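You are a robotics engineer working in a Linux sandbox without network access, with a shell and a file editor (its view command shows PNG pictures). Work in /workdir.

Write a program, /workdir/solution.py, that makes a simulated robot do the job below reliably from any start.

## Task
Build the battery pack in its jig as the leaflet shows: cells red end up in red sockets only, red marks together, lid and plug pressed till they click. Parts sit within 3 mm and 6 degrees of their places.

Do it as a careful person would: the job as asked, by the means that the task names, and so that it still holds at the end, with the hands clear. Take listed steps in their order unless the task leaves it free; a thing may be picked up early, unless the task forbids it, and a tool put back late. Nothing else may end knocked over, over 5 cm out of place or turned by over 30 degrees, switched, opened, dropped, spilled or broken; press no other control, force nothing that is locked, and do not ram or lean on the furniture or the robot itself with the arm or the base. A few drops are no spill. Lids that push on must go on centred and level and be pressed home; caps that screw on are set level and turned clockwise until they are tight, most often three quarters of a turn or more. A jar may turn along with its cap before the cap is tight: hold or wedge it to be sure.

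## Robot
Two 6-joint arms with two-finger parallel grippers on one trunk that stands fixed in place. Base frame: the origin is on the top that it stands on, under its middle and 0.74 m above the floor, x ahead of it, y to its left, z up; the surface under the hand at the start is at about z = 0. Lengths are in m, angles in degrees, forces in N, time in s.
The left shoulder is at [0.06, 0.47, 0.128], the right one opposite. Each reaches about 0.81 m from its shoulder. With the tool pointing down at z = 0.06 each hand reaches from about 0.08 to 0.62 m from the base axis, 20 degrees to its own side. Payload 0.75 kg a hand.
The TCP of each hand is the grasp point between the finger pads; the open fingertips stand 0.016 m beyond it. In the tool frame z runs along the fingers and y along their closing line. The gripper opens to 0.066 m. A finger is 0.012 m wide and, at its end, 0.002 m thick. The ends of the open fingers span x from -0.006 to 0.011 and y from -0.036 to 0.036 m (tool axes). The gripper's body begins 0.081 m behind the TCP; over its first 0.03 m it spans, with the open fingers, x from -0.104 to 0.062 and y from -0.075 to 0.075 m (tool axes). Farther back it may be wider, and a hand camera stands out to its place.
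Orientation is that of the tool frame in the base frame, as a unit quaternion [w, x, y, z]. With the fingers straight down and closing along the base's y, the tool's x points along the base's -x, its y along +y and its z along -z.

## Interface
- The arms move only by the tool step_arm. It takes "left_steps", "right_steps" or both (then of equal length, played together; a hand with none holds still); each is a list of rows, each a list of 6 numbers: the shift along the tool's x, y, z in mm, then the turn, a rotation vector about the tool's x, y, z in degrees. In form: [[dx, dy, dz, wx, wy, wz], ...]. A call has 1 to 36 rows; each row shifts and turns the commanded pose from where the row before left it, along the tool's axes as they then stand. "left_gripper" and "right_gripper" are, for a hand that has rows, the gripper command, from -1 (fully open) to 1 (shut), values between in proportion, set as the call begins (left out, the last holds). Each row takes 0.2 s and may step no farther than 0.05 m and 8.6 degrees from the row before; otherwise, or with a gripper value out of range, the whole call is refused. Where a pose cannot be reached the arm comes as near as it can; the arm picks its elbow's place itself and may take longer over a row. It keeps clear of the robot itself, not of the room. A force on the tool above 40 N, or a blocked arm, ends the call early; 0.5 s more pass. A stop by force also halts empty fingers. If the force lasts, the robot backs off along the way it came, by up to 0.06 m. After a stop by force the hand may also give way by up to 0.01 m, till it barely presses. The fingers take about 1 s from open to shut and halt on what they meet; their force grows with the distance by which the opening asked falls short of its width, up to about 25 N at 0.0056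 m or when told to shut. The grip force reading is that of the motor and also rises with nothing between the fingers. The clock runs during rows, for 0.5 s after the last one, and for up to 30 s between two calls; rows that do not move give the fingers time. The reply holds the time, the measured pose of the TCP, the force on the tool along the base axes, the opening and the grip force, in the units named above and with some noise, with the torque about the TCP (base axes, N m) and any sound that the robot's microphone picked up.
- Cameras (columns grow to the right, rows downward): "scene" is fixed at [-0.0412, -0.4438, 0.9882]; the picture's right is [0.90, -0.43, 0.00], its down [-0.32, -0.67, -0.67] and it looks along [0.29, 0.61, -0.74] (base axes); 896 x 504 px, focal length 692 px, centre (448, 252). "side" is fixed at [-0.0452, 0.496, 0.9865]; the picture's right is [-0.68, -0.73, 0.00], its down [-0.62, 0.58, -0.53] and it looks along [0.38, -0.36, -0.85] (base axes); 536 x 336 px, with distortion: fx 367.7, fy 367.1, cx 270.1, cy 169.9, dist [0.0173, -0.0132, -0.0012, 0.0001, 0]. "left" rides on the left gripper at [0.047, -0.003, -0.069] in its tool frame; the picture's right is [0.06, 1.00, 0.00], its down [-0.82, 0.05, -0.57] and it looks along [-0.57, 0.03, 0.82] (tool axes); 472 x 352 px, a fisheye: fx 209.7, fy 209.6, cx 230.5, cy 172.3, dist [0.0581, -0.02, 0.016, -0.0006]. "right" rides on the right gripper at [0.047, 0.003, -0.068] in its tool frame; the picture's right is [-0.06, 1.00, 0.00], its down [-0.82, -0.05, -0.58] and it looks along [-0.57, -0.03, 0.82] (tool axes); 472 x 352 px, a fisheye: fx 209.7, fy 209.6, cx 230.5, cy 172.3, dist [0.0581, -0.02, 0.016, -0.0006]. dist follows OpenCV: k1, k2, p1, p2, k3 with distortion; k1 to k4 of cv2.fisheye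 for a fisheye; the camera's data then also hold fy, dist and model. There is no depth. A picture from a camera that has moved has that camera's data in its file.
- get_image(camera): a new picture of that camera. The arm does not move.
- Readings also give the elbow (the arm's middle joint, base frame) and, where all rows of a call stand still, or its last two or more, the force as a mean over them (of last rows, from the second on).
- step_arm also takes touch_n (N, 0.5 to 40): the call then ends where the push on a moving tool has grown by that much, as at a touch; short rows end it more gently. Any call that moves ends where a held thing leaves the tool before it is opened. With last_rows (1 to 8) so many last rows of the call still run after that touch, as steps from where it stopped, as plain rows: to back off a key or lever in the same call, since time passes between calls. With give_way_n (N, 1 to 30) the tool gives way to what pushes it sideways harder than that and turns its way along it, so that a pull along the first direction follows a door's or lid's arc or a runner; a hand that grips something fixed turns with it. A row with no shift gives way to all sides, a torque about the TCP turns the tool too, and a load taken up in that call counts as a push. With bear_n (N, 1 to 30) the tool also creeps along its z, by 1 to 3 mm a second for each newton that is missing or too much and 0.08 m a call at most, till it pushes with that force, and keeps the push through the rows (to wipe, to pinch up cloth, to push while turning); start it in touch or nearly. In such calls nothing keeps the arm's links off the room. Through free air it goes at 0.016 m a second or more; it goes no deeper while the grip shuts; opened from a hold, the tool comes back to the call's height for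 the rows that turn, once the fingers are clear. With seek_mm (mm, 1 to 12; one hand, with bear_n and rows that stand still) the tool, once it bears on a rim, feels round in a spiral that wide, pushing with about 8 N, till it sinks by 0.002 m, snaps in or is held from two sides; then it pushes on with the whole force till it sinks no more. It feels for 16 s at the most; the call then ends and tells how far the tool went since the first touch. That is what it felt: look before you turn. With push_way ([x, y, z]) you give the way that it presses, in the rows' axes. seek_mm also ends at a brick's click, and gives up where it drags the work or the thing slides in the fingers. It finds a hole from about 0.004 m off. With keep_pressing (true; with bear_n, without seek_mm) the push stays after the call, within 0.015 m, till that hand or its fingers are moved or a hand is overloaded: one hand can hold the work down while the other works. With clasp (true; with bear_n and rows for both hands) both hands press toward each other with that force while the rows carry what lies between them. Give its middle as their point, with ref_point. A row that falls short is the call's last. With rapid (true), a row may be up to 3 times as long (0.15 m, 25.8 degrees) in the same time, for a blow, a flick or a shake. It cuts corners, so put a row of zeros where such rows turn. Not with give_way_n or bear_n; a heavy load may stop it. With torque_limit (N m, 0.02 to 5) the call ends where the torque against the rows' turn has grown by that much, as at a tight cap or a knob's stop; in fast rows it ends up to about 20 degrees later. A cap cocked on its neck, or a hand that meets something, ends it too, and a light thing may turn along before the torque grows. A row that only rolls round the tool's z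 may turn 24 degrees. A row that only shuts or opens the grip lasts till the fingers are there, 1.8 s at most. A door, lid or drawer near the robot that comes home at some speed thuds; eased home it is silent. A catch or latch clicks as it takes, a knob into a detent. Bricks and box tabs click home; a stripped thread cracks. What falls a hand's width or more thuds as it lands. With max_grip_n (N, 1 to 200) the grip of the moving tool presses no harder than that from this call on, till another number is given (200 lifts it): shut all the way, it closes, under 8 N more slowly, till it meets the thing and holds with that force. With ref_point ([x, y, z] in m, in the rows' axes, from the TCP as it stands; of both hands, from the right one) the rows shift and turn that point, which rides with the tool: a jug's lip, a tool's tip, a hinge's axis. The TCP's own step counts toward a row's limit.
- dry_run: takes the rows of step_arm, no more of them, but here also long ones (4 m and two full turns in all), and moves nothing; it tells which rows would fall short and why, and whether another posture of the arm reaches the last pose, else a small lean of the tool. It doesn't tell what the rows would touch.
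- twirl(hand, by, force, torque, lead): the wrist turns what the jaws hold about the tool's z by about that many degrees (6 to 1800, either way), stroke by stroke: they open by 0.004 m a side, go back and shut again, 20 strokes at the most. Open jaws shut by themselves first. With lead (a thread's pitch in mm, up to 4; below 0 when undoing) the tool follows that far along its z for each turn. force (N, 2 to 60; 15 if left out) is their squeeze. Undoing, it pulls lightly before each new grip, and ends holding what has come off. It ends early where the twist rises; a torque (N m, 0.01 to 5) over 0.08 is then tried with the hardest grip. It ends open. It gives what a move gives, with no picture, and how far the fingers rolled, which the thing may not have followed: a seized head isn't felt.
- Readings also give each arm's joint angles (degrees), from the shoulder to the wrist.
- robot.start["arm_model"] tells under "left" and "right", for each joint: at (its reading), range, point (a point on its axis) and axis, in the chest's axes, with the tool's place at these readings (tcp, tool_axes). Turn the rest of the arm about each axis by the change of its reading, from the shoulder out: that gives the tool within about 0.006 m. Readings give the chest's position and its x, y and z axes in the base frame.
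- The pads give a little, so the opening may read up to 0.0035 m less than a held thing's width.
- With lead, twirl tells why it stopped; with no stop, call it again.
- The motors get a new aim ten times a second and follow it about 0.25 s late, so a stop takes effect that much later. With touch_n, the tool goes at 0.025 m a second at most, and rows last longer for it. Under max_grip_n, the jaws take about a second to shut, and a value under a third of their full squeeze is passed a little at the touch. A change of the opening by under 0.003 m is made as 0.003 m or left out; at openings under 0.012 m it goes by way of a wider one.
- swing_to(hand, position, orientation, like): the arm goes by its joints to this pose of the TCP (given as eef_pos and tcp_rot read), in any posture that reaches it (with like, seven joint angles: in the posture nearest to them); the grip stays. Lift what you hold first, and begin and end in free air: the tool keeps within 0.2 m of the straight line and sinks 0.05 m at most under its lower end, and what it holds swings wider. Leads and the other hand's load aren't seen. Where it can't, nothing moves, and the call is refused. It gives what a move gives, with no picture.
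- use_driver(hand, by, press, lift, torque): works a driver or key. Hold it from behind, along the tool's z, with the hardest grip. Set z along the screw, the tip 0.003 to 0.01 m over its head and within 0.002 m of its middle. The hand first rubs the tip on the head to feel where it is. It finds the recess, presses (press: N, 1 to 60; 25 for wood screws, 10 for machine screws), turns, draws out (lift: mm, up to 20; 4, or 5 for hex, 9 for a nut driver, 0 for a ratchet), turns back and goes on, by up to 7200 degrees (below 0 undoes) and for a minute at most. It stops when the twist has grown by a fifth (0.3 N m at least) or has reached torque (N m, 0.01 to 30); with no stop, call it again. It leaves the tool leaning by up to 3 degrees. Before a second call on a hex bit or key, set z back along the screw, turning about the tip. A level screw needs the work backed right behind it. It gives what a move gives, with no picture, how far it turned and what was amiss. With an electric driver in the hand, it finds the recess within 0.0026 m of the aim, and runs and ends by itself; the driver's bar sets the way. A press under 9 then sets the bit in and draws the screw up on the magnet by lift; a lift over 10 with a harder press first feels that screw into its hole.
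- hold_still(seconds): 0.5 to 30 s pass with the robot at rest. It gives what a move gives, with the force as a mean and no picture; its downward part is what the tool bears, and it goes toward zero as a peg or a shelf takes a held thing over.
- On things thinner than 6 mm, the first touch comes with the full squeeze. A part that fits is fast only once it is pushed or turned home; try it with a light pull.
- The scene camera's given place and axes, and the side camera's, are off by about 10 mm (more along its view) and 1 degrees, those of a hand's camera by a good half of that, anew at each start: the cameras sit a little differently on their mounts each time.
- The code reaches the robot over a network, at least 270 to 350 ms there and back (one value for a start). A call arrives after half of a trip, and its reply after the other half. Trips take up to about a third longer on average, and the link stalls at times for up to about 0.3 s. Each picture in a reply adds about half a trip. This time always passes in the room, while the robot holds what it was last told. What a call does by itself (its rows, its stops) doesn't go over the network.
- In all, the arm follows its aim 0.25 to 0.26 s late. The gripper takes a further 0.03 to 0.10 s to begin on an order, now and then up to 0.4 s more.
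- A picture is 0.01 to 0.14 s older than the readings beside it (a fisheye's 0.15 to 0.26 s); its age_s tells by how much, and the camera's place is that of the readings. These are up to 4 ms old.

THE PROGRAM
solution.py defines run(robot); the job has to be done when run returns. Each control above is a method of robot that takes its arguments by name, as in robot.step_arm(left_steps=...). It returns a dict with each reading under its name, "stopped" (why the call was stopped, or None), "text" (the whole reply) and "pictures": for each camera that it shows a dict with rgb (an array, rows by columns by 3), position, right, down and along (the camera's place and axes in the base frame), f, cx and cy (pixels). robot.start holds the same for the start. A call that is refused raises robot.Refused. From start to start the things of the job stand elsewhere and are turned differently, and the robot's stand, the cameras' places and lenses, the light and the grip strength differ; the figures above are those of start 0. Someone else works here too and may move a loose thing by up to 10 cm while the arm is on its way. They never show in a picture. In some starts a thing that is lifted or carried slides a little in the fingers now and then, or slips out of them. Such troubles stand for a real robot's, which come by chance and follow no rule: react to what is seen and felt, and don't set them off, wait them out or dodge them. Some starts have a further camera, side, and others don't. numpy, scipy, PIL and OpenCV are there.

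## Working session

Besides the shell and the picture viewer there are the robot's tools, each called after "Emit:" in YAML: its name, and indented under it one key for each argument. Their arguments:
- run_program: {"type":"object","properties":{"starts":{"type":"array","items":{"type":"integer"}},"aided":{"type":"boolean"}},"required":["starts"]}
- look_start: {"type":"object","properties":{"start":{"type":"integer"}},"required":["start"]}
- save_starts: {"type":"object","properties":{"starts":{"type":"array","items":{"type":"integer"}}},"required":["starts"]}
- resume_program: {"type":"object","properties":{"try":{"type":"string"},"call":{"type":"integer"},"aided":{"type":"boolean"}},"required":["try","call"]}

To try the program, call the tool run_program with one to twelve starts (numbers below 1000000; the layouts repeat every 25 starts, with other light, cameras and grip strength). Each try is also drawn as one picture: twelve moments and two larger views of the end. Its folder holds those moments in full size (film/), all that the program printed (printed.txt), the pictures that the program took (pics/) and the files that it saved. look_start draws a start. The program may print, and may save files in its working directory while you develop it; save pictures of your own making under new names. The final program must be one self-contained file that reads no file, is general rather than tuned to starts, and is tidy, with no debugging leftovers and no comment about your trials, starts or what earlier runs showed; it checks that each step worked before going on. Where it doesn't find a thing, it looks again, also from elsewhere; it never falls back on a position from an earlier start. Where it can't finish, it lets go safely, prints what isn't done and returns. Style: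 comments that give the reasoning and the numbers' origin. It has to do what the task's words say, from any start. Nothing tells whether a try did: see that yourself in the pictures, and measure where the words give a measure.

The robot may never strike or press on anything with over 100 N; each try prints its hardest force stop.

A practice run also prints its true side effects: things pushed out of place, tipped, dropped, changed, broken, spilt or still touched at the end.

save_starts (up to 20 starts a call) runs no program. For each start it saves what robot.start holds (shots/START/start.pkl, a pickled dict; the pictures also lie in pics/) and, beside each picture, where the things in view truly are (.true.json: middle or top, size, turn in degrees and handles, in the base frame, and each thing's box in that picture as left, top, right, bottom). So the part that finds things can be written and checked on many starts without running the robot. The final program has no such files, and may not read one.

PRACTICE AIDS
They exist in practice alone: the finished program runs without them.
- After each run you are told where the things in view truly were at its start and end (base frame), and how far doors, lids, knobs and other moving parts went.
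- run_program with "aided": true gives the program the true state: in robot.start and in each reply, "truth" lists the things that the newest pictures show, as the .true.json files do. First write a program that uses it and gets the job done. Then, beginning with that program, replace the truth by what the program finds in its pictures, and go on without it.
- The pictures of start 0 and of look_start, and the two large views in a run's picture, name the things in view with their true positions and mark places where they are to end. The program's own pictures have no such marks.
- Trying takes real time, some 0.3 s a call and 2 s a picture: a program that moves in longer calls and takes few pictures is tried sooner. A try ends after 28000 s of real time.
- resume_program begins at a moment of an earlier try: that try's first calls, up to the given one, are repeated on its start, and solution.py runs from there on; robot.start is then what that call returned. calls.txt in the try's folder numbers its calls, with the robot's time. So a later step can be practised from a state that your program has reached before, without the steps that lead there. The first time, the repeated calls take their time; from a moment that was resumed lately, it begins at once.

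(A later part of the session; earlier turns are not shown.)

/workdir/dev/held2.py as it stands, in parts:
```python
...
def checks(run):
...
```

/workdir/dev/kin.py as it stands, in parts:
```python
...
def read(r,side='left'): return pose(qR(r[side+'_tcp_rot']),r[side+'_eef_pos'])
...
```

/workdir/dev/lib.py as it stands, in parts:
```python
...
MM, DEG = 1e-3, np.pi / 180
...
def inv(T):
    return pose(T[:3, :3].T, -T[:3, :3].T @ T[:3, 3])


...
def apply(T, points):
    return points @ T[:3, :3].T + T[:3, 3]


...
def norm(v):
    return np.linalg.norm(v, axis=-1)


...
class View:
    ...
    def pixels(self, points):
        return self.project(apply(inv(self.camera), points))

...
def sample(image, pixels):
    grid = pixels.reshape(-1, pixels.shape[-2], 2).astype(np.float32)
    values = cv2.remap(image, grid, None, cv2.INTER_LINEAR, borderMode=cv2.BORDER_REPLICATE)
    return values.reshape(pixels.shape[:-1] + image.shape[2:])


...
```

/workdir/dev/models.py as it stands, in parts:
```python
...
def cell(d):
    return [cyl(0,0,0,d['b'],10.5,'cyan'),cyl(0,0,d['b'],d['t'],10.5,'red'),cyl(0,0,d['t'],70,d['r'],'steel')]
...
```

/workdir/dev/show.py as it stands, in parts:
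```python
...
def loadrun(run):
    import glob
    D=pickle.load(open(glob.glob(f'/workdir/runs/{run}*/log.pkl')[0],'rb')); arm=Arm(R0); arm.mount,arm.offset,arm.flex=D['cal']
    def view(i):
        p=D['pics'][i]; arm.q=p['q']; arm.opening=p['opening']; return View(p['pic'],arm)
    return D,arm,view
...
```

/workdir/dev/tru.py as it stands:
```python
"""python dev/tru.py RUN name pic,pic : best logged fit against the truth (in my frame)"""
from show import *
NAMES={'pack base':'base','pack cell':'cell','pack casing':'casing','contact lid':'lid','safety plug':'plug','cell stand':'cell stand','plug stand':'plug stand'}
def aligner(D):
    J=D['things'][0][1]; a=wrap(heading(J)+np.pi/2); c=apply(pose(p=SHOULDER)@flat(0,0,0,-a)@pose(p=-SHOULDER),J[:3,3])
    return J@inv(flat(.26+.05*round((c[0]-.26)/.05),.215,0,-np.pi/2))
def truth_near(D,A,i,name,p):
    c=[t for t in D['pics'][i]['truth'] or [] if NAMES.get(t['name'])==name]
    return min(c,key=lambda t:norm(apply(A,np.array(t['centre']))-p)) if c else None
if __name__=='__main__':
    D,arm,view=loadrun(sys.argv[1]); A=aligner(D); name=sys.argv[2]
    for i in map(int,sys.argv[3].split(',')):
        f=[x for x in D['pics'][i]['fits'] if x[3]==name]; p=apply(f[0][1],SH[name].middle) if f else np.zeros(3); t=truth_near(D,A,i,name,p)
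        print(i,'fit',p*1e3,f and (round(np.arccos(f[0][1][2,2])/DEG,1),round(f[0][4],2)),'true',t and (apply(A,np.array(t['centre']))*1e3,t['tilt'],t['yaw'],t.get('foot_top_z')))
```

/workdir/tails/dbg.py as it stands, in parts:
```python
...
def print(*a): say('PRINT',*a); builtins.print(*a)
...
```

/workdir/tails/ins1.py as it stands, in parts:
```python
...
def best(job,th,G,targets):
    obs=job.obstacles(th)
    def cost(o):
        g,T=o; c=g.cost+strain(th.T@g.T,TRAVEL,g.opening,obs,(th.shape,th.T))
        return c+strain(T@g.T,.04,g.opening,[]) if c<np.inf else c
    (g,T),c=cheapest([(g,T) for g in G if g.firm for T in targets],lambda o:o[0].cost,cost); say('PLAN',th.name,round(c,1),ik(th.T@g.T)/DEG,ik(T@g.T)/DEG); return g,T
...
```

View /tmp/s.png

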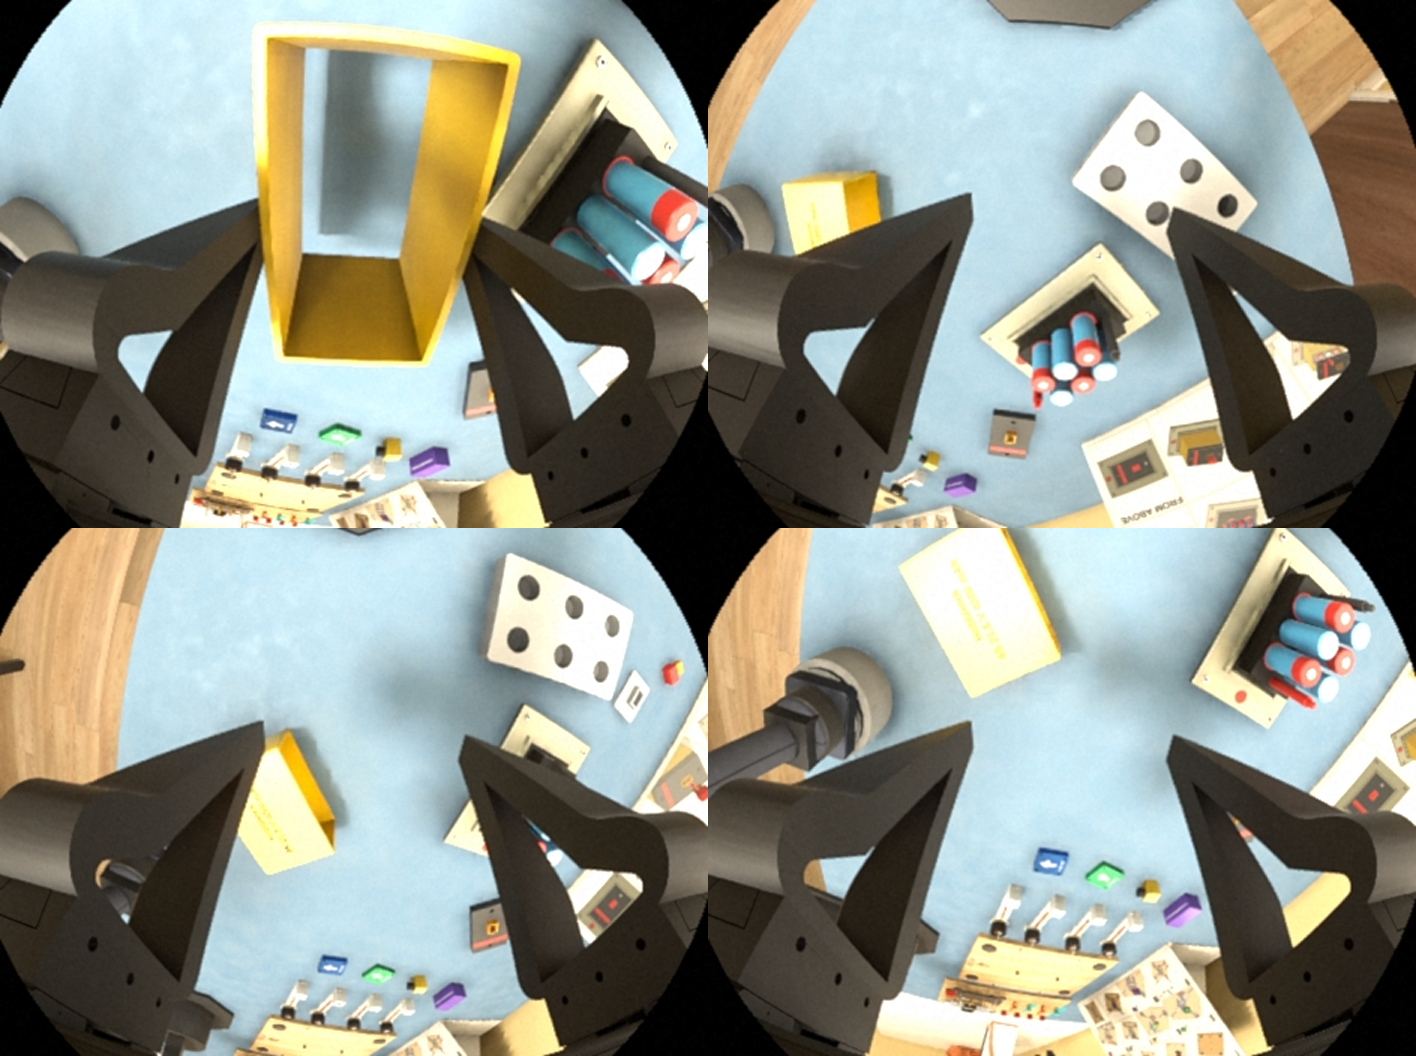

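```bash
cd /workdir && awk '/STEP cell 3/,/STEP cell 4/' runs/020_start16/log.txt | grep -v '^   fit cell pic' | cut -c1-160 | head -44; python dev/tru.py 020_start16 cell $(awk '/STEP cell 3/,/STEP cell 4/' runs/020_start16/log.txt | grep -o 'held) pic[0-9]*' | grep -o '[0-9]*' | head -12 | paste -sd,) | sed 's/np.float64//g; s/array//g'
```

```text
STEP cell 3 t 283.7
 PICK cell [482.7 198.9  33.2] firm 21 40 tilt 0 cost 0.0 q [-33.  33.  71.  -0.  76.  -3.]
   fit cell(held) pic41 q0.46 n99 [ 2.3 -0.7  0.1  0.1  0.1 -0. ] at [480.1 197.6  60.7]
 SLID cell +2s [-1.4  0.2 -3.1 -1.1 -0.3 -0. ] pic 41
   fit cell(held) pic42 q0.75 n102 [ 0.1  0.1 -0.   0.1 -0.  -0. ] at [350.7 242.  138.7]
   fit pack pic42 q0.49 n233 [ 0.5  0.7  0.   0.   0.  -0. ] at [362.2 214.    8. ]
   fit cell(held) pic43 q0.80 n96 [ 0.   0.1 -0.1  0.1  0.1 -0. ] at [349.9 241.6  75.1]
   fit pack pic43 q0.38 n289 [-0.4  1.1  0.   0.   0.   0.3] at [361.8 215.1   8. ]
  line [ 0.5  0.  25.2 -0.1  0.2  0. ] -> [ 0.9 -3.9 21.9 -0.3 -0.9  0. ] F [1.4, -3.8, 15.0]
  line [ 0.9 -3.9 21.9 -0.3 -0.9  0. ] -> [-0.9  0.  24.9  0.3  0.1  0. ] F [0.2, -0.7, -4.4]
   fit cell(held) pic44 q0.46 n95 [-0.1 -0.1 -0.   0.   0.2  0. ] at [349.5 240.8  74.2]
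 SLID cell +39s [-0.   0.1 -0.1  2.1  4.5 -0.1] pic 44
   fit pack pic44 q0.37 n273 [ 0.3  0.8  0.   0.  -0.  -0.3] at [362.5 214.8   8. ]
   fit cell(held) pic45 q0.70 n99 [-0.  0.  0.  0. -0. -0.] at [349.3 244.8  87.8]
   fit cell(held) pic46 q0.72 n104 [ 0.1  0.1  0.1  0.1 -0.2 -0. ] at [349.4 241.  138.6]
   fit pack pic46 q0.48 n276 [ 0.  -0.   0.   0.  -0.  -0.2] at [362.2 214.    8. ]
   fit cell(held) pic47 q0.70 n98 [-0.  -0.   0.1 -0.   0.   0. ] at [349.5 240.8  74.5]
   fit pack pic47 q0.33 n300 [ 0.2  0.7  0.   0.  -0.  -0.1] at [362.4 214.7   8. ]
  line [-0.5 -0.1 25.  -0.   0.3  0. ] -> [-0.5 -4.8 21.7 -0.6 -0.5  0. ] F [-0.4, -1.0, 13.2]
  line [-0.5 -4.8 21.7 -0.6 -0.5  0. ] -> [-0.2 -0.3 25.7  0.   0.   0. ] F [0.8, -1.3, -5.1]
   fit cell(held) pic48 q0.41 n98 [-0.1 -0.1  0.1  0.  -0.1  0. ] at [350.2 240.4  75. ]
 SLID cell +69s [ 0.1 -0.  -0.6  0.9  4.4 -0. ] pic 48
   fit pack pic48 q0.35 n290 [ 0.3  0.7  0.   0.  -0.   0. ] at [362.6 214.7   8. ]
   fit cell(held) pic49 q0.68 n101 [ 0.   0.   0.1  0.  -0.1 -0. ] at [350.4 244.6  89.3]
   fit cell(held) pic50 q0.70 n106 [ 0.1  0.   0.  -0.  -0.2 -0. ] at [350.2 240.6 138.4]
   fit pack pic50 q0.51 n317 [ 0.4 -0.1  0.   0.  -0.  -0. ] at [362.7 213.8   8. ]
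   fit cell(held) pic51 q0.64 n96 [ 0.1 -0.1  0.  -0.1 -0.2 -0. ] at [350.6 241.2  75.1]
   fit pack pic51 q0.41 n306 [-0.3  1.1  0.   0.   0.   0.1] at [362.3 214.9   8. ]
  line [ 0.1  0.2 25.  -0.   0.   0. ] -> [-0.5 -4.7 21.7 -0.7 -0.3  0. ] F [-0.7, -0.5, 12.8]
  line [-0.5 -4.7 21.7 -0.7 -0.3  0. ] -> [ 0.  -0.  24.4  0.1 -0.3  0. ] F [0.9, -0.9, -4.8]
   fit cell(held) pic52 q0.52 n94 [-0.2 -0.2  0.   0.1  0.1  0. ] at [350.7 240.6  73.4]
 SLID cell +102s [ 0.2  0.  -0.8 -0.3  4.8  0.2] pic 52
   fit pack pic52 q0.37 n299 [ 0.   1.  -0.  -0.  -0.  -0.1] at [362.7 214.9   8. ]
   fit cell(held) pic53 q0.65 n104 [-0.  0.  0.  0.  0.  0.] at [350.6 244.5  86.1]
PRINT cell 3: the cell did not go in
   fit cell(held) pic54 q0.75 n113 [ 0.  -0.1 -0.  -0.1 -0.1 -0. ] at [280.9 241.6 138.5]
 SETDOWN cell [280.4 239.8  34.9]
 INSPECT False inf None pic 56
 SURVEY pic 65 jig [362 212   8]; pack [363 214  52]; cell stand [299 383  12]; plug stand [488 372   8]; casing [509 106  37]; lid [383   5  13]; cell1 [276 48
 PICK cell [282.3 241.1  36.2] firm 21 40 tilt 1 cost 0.0 q [-46.   0. 120.   0.  59.  -1.]
   fit cell(held) pic68 q0.61 n99 [ 2.  -1.4  0.2  0.2  0.   0. ] at [279.8 240.4  63. ]
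   fit cell(held) pic69 q0.65 n99 [-0.1 -2.5  0.3  0.2 -0.4  0. ] at [351.8 241.  139. ]
   fit pack pic69 q0.51 n238 [ 0.5  0.1  0.   0.  -0.  -0.4] at [363.1 213.9   8. ]
   fit cell(held) pic70 q0.65 n96 [-0.3 -2.5  0.3  0.2 -0.1 -0. ] at [351.5 242.2  73.7]
41 fit [479.63 198.24  63.55] ((0.7), (0.76)) true (([480.25, 198.2 ,  63.97]), 1, -150.0, [0.029, 0.099])
42 fit [350.73 242.04 138.39] ((0.4), (0.76)) true (([350.26, 240.21, 138.99]), 1, 134.0, [0.104, 0.174])
43 fit [349.85 241.64  74.92] ((0.4), (0.8)) true (([349.25, 240.2 ,  75.99]), 1, 134.0, [0.04, 0.111])
44 fit [349.24 242.99  74.02] ((5.1), (0.71)) true (([348.25, 241.2 ,  74.99]), 5, 134.0, [0.039, 0.112])
45 fit [349.28 244.84  87.66] ((5.1), (0.7)) true (([348.26, 243.2 ,  88.99]), 6, 134.0, [0.052, 0.125])
46 fit [349.43 241.12 138.75] ((0.4), (0.74)) true (([348.26, 239.21, 138.99]), 1, 134.0, [0.104, 0.174])
47 fit [349.47 240.81  74.34] ((0.4), (0.7)) true (([349.25, 239.2 ,  74.99]), 0, 134.0, [0.04, 0.11])
48 fit [350.45 242.66  75.3 ] ((4.5), (0.71)) true (([350.25, 241.2 ,  75.99]), 5, 134.0, [0.04, 0.113])
49 fit [350.45 244.67  89.3 ] ((4.4), (0.7)) true (([350.26, 243.2 ,  89.98]), 5, 134.0, [0.054, 0.126])
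50 fit [350.24 240.7  138.41] ((0.5), (0.72)) true (([349.26, 239.21, 138.99]), 1, 134.0, [0.104, 0.174])
51 fit [350.82 241.31  75.19] ((0.7), (0.75)) true (([350.25, 240.2 ,  75.99]), 1, 134.0, [0.041, 0.111])
52 fit [351.62 243.13  73.93] ((5.1), (0.71)) true (([351.25, 242.2 ,  74.98]), 6, 135.0, [0.039, 0.111])
```

```bash
cd /workdir && python dev/show.py 020_start16 42,43,40,41 1.6 2
```

```text
(no output)
```

View /tmp/s.png

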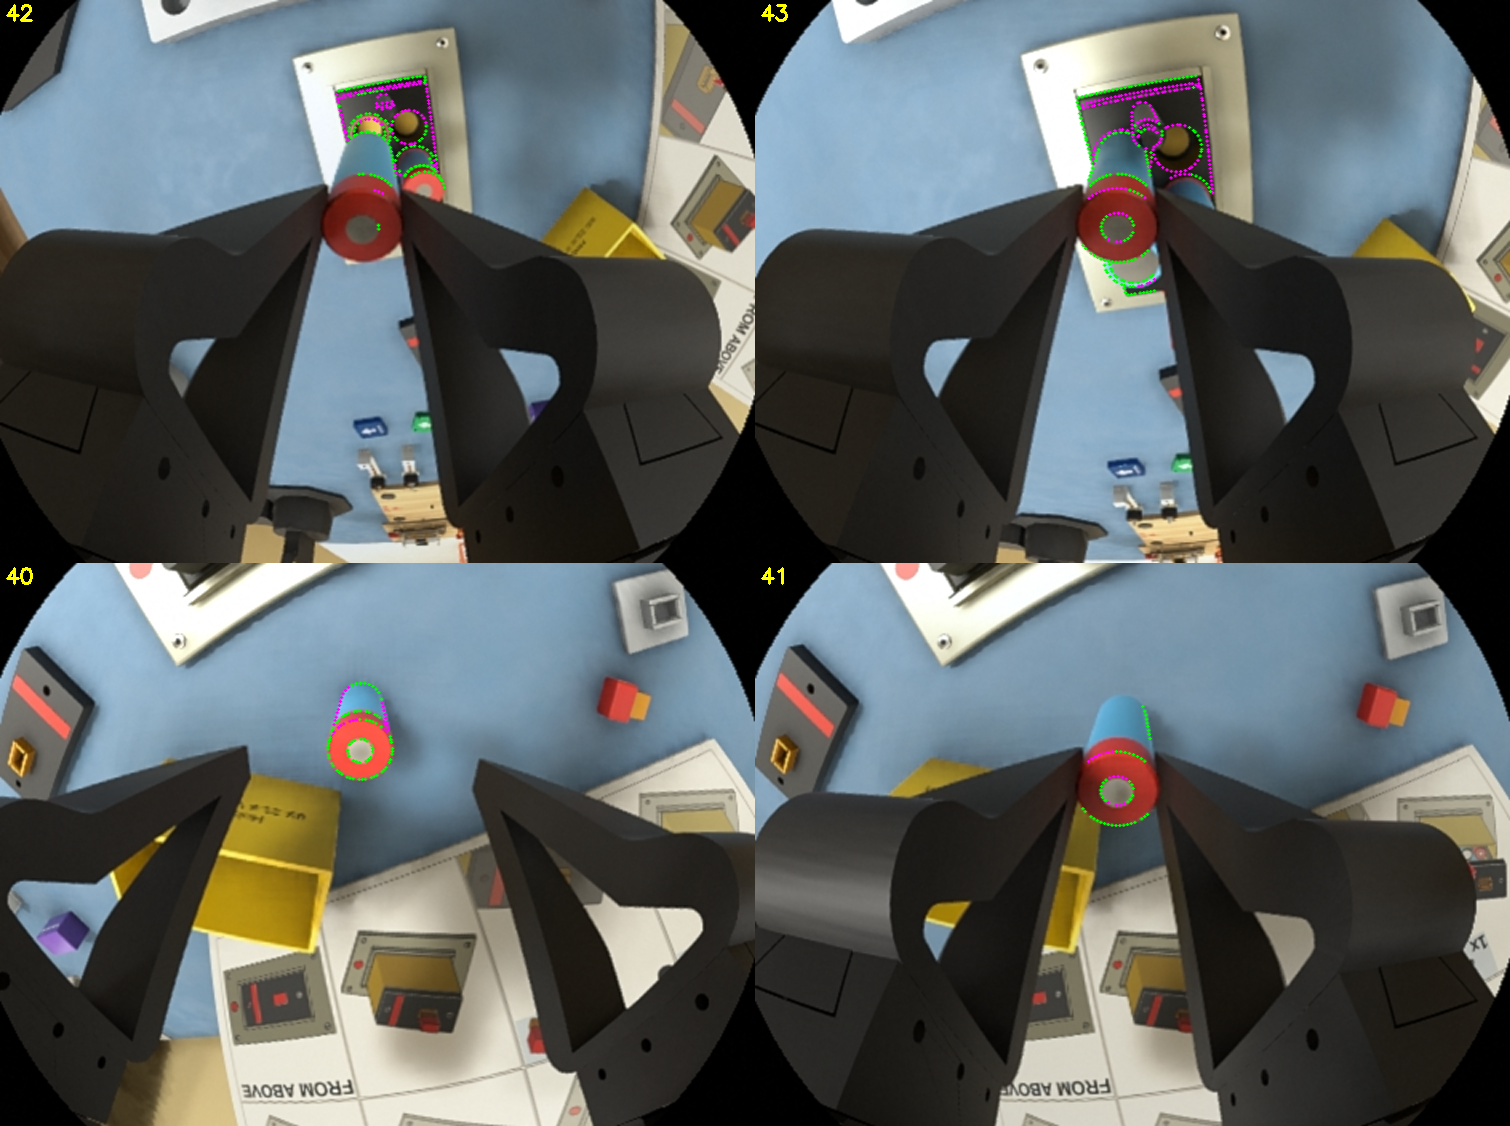

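```bash
cd /workdir && cat > dev/aimerr.py <<'EOF'
"""per run: mean error of the believed (cell - pack) against the truth at the aim pictures, in the hand's forward/side axes"""
from tru import *
import glob,re
def vec(s): return np.array([float(v) for v in s.split()])
for r in sorted(glob.glob(f'/workdir/runs/{sys.argv[1]}*/log.pkl')):
    run=r.split('/')[3]; D,arm,view=loadrun(run); A=aligner(D); L=open(f'/workdir/runs/{run}/log.txt').read().split('\n'); E=[]; Q=[]; ok=[]
    for k,l in enumerate(L):
        m=re.match(r'   fit pack pic(\d+) q([\d.]+)',l)
        if m and L[k+1].startswith('  line') and any('cell(held)' in x for x in L[k-5:k]):
            i=int(m[1]); F={f[3]:f for f in D['pics'][i]['fits']}; h=[x for x in L[k-5:k] if 'cell(held)' in x][-1]
            c=vec(h.split('[')[2].split(']')[0])*MM if 'SLID' not in L[k-1] else F['cell'][1][:3,3]
            t=truth_near(D,A,i,'cell',c); b=truth_near(D,A,i,'base',c)
            if not(t and b): continue
            new=F['pack'][1][:3,3]; old=new-vec(l.split('[')[1].split(']')[0])[:3]*MM; true=A[:3,:3]@(np.array(t['centre'])-b['centre'])
            fw=np.cross(Z,view(i).camera[:3,0]); fw/=norm(fw); B=np.array([fw,np.cross(fw,Z)])
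            E.append(np.r_[B@(c-new-true),B@(c-old-true),c[2]-t['centre'][2]]*1e3); Q.append(float(m[2])); ok.append(vec(L[k+1].split('[')[2].split(']')[0])[2]<18.5)
    if E: print(run,len(E),'in',sum(ok),'new',np.mean(E,0)[:2].round(1),'+-',np.std(E,0)[:2].round(1),'old',np.mean(E,0)[2:4].round(1),'z',np.mean(E,0)[4].round(1),'q',min(Q),np.median(Q).round(2))
EOF
python dev/aimerr.py 0[12][90]
```

```text
Traceback (most recent call last):
  File "/workdir/dev/aimerr.py", line 6, in <module>
    run=r.split('/')[3]; D,arm,view=loadrun(run); A=aligner(D); L=open(f'/workdir/runs/{run}/log.txt').read().split('\n'); E=[]; Q=[]; ok=[]
                                    ~~~~~~~^^^^^
  File "/workdir/dev/show.py", line 6, in loadrun
    D=pickle.load(open(glob.glob(f'/workdir/runs/{run}*/log.pkl')[0],'rb')); arm=Arm(R0); arm.mount,arm.offset,arm.flex=D['cal']
                                                                                                                        ~^^^^^^^
TypeError: list indices must be integers or slices, not str
```

```bash
cd /workdir && sed -i "s#glob.glob(f'/workdir/runs/{run}\*/log.pkl')\[0\]#sorted(glob.glob(f'/workdir/runs/{run}*/log.pkl'),key=len)[0]#" dev/show.py && grep -c 'key=len' dev/show.py; python dev/aimerr.py 019; python dev/aimerr.py 020
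```

```text
1
019_start0 6 in 6 new [-0.6  0.3] +- [0.4 1. ] old [-0.7  0.3] z 0.5 q 0.51 0.54
019_start16 9 in 6 new [-0.3  0.2] +- [0.9 0.5] old [0.2 0.2] z -0.5 q 0.3 0.58
019_start2 11 in 5 new [ 0.7 -0. ] +- [0.5 0.4] old [0.6 0.1] z 0.5 q 0.46 0.55
019_start3 6 in 6 new [0.3 0.5] +- [0.5 0.3] old [0.4 0.8] z 0.9 q 0.45 0.56
019_start4 6 in 6 new [0.  0.1] +- [0.3 0.4] old [0.2 0.4] z 0.8 q 0.46 0.6
020_start12 6 in 6 new [-1.   0.1] +- [1.2 0.6] old [-1.   0.2] z -0.5 q 0.48 0.55
020_start16 21 in 6 new [-0.8 -0.1] +- [0.9 0.6] old [-0.2 -0.2] z -0.2 q 0.33 0.59
020_start17 6 in 6 new [-0.   0.5] +- [0.7 0.4] old [0.  0.3] z 0.8 q 0.44 0.52
020_start18 6 in 6 new [-0.1  0.8] +- [0.4 0.5] old [-0.   0.8] z -0.0 q 0.44 0.62
020_start19 6 in 6 new [0.  0.2] +- [0.4 0.3] old [-0.2  0.5] z 0.2 q 0.36 0.53
020_start20 6 in 6 new [0.  0.3] +- [0.5 0.3] old [-0.1  0.5] z 0.7 q 0.44 0.5
020_start21 6 in 6 new [0.4 0.4] +- [0.5 0.6] old [0.5 0.6] z 0.6 q 0.45 0.57
020_start7 6 in 6 new [0.  0.5] +- [0.2 0.5] old [-0.1  0.6] z 1.0 q 0.47 0.5
```

```bash
cd /workdir && cat > dev/slides.py <<'EOF'
from held2 import *
np.set_printoptions(precision=0)
n=0
for pre in sys.argv[1:]:
  for r in sorted(glob.glob(f'/workdir/runs/{pre}*/log.pkl')):
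    run=r.split('/')[3]; S=checks(run); n+=len(S)
    for s in S:
        for k,(a,b) in enumerate(zip(s[:3],s[1:3])):
            if norm(b['true']-a['true'])>3: print(run,a['name'],'check',k,'->',k+1,b['true']-a['true'],a['tilt'],b['tilt'])
        if abs(s[0]['en'][2])>3.5: print(run,s[0]['name'],'first',s[0]['en'])
print(n,'carries')
EOF
python dev/slides.py 017 018 019 020 2>&1 | tail -40; grep -h -B3 -A3 'left the tool' runs/015*/printed.txt runs/015*/log.txt 2>/dev/null | cut -c1-200 | head -20
```

```text
017_start13 base check 0 -> 1 [-1. -3. -2.] 0 0
017_start13 cellv check 0 -> 1 [ 1. -3.  1.] 180 180
017_start13 cell check 0 -> 1 [ 2.  3. -1.] 1 0
017_start13 cell check 0 -> 1 [-3. -4.  1.] 1 1
017_start13 cell check 0 -> 1 [ 1. -5.  1.] 0 1
017_start13 cellv check 0 -> 1 [-2.  4.  0.] 179 180
017_start13 casing check 0 -> 1 [ 3. -5.  0.] 0 1
017_start13 lid check 0 -> 1 [ 3. -1. -2.] 0 1
017_start13 plug check 0 -> 1 [ 3. -2.  1.] 90 1
018_start10 plug check 0 -> 1 [ 0.  2. -2.] 90 1
018_start15 cellv check 0 -> 1 [ 2.  3. -1.] 179 180
018_start16 cell check 0 -> 1 [-1.  0.  4.] 1 0
018_start16 casing check 1 -> 2 [-2.  5. -2.] 0 0
018_start16 casing first [  14.   29. -120.]
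018_start7 cellv check 0 -> 1 [1. 0. 3.] 179 179
018_start9 lid first [-2.  1. -4.]
018_start9 lid first [ -0.   0. -33.]
019_start0 casing check 1 -> 2 [0. 0. 5.] 0 1
019_start16 base check 0 -> 1 [5. 2. 2.] 0 2
019_start16 cellv check 0 -> 1 [-1.  3.  1.] 179 179
019_start16 cell check 0 -> 1 [-2.  2.  1.] 0 0
019_start16 cellv check 0 -> 1 [ 3.  1. -0.] 180 180
019_start16 lid check 0 -> 1 [ 4.  0. -2.] 0 1
019_start16 plug check 0 -> 1 [-3.  3. -0.] 89 1
019_start3 casing check 1 -> 2 [ 0. -0.  6.] 0 1
020_start16 base check 0 -> 1 [2. 2. 1.] 0 1
020_start20 cellv check 0 -> 1 [ 2.  4. -1.] 180 180
020_start20 casing check 0 -> 1 [-0.  3. -1.] 0 0
020_start20 plug check 0 -> 1 [-2.  1.  2.] 90 0
020_start21 cellv check 0 -> 1 [ 1. -0.  3.] 179 179
020_start21 plug check 0 -> 1 [2. 1. 3.] 90 80
020_start7 plug check 0 -> 1 [1. 1. 3.] 90 86
271 carries
   fit base(held) pic22 q0.57 n736 [ 0.1  0.  -0.1 -0.  -0.3  0.1] at [352.4 211.6 102. ]
   fit base(held) pic22 q0.57 n736 [ 0.1  0.  -0.1 -0.  -0.3  0.1] at [352.4 211.6 102. ]
   fit jig pic22 q1.00 n38 [-0.2 -0.1  0.  -0.   0.   0. ] at [350.7 209.2   0. ]
  call t135.4 {} stopped in row 3 (left hand): the held thing left the tool; the commanded pose is now the measured one  open 0.0245 F [0.4, 0.3, 2.7] [-0.1 -0.6 74.7  0.1  0.3 -0.3]
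PRINT base: the base is not in the fingers
   fit jig pic25 q0.83 n242 [-0.   0.1 -0.   0.   0.  -0.1] at [350.6 209.3  -0. ]
   fit base pic25 q0.48 n175 [-1.7  0.3 -0.9  0.6  3.3 -0.3] at [348.9 209.5   7.1]
```

```bash
cd /workdir && cat > dev/label.py <<'EOF'
from tru import *
import glob
ims=[]
for run in ('020_start7','020_start17','020_start19','020_start12','020_start21','020_start16'):
    D,arm,view=loadrun(run); best=[]
    for i,p in enumerate(D['pics']):
        for f in p['fits']:
            if f[3]=='casing' and f[4]>.7:
                v=view(i); eye=apply(inv(f[1]),v.camera[:3,3]); s=np.sign(eye[1]); d=eye-[0,s*.0296,.035]
                g=np.stack(np.meshgrid(np.arange(-54,54,.4)*-s,[s*29.6],np.arange(70,0,-.4),indexing='ij'),-1)[:,0].transpose(1,0,2)*MM
                px=v.pixels(apply(f[1],g))
                best.append((abs(d[1])/norm(d)**2*sample(v.clear,px).mean()**3,s,sample(v.rgb,px)))
    for s in(1,-1):
        c=[b for b in best if b[1]==s]; ims.append(max(c,key=lambda b:b[0])[2] if c else np.zeros((175,270,3)))
cv2.imwrite('/tmp/s.png',np.vstack([np.hstack(ims[k:k+4]) for k in range(0,12,4)])[...,::-1])
EOF
python dev/label.py
```

```text
[ WARN:0@0.675] global loadsave.cpp:1063 imwrite_ Unsupported depth image for selected encoder is fallbacked to CV_8U.
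```

View /tmp/s.png

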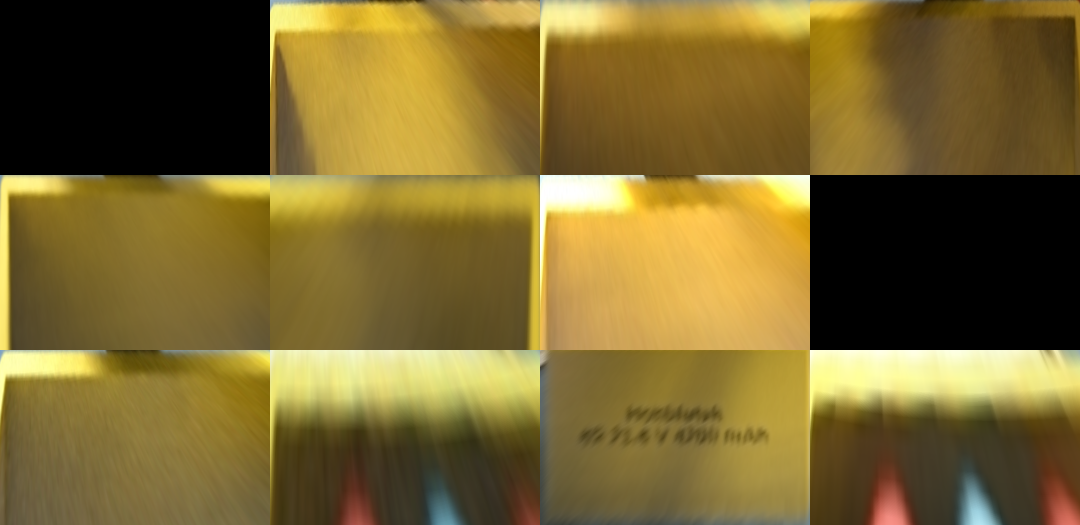

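```bash
cd /workdir && cat > dev/label.py <<'EOF'
from tru import *
ims=[]
for run in ('020_start7','020_start17','020_start19','020_start18','020_start21','020_start16'):
    D,arm,view=loadrun(run); best=[]
    T=next(f[1] for p in D['pics'] for f in p['fits'] if f[3]=='casing' and f[4]>.7)
    for i,p in enumerate(D['pics'][:60]):
        v=view(i); eye=apply(inv(T),v.camera[:3,3]); s=np.sign(eye[1]); d=eye-[0,s*.0296,.035]
        g=np.stack(np.meshgrid(np.arange(-54,54,.4)*-s,[s*29.6],np.arange(70,0,-.4),indexing='ij'),-1)[:,0].transpose(1,0,2)*MM
        px=v.pixels(apply(T,g))
        best.append((d[1]*s/norm(d)**2*sample(v.clear,px).mean()**3,s,sample(v.rgb,px)))
    for s in(1,-1):
        c=[b for b in best if b[1]==s]; ims.append(max(c,key=lambda b:b[0])[2] if c else np.zeros((175,270,3)))
cv2.imwrite('/tmp/s.png',np.vstack([np.hstack(ims[k:k+4]) for k in range(0,12,4)])[...,::-1].astype(np.uint8))
EOF
python dev/label.py
```

```text
(no output)
```

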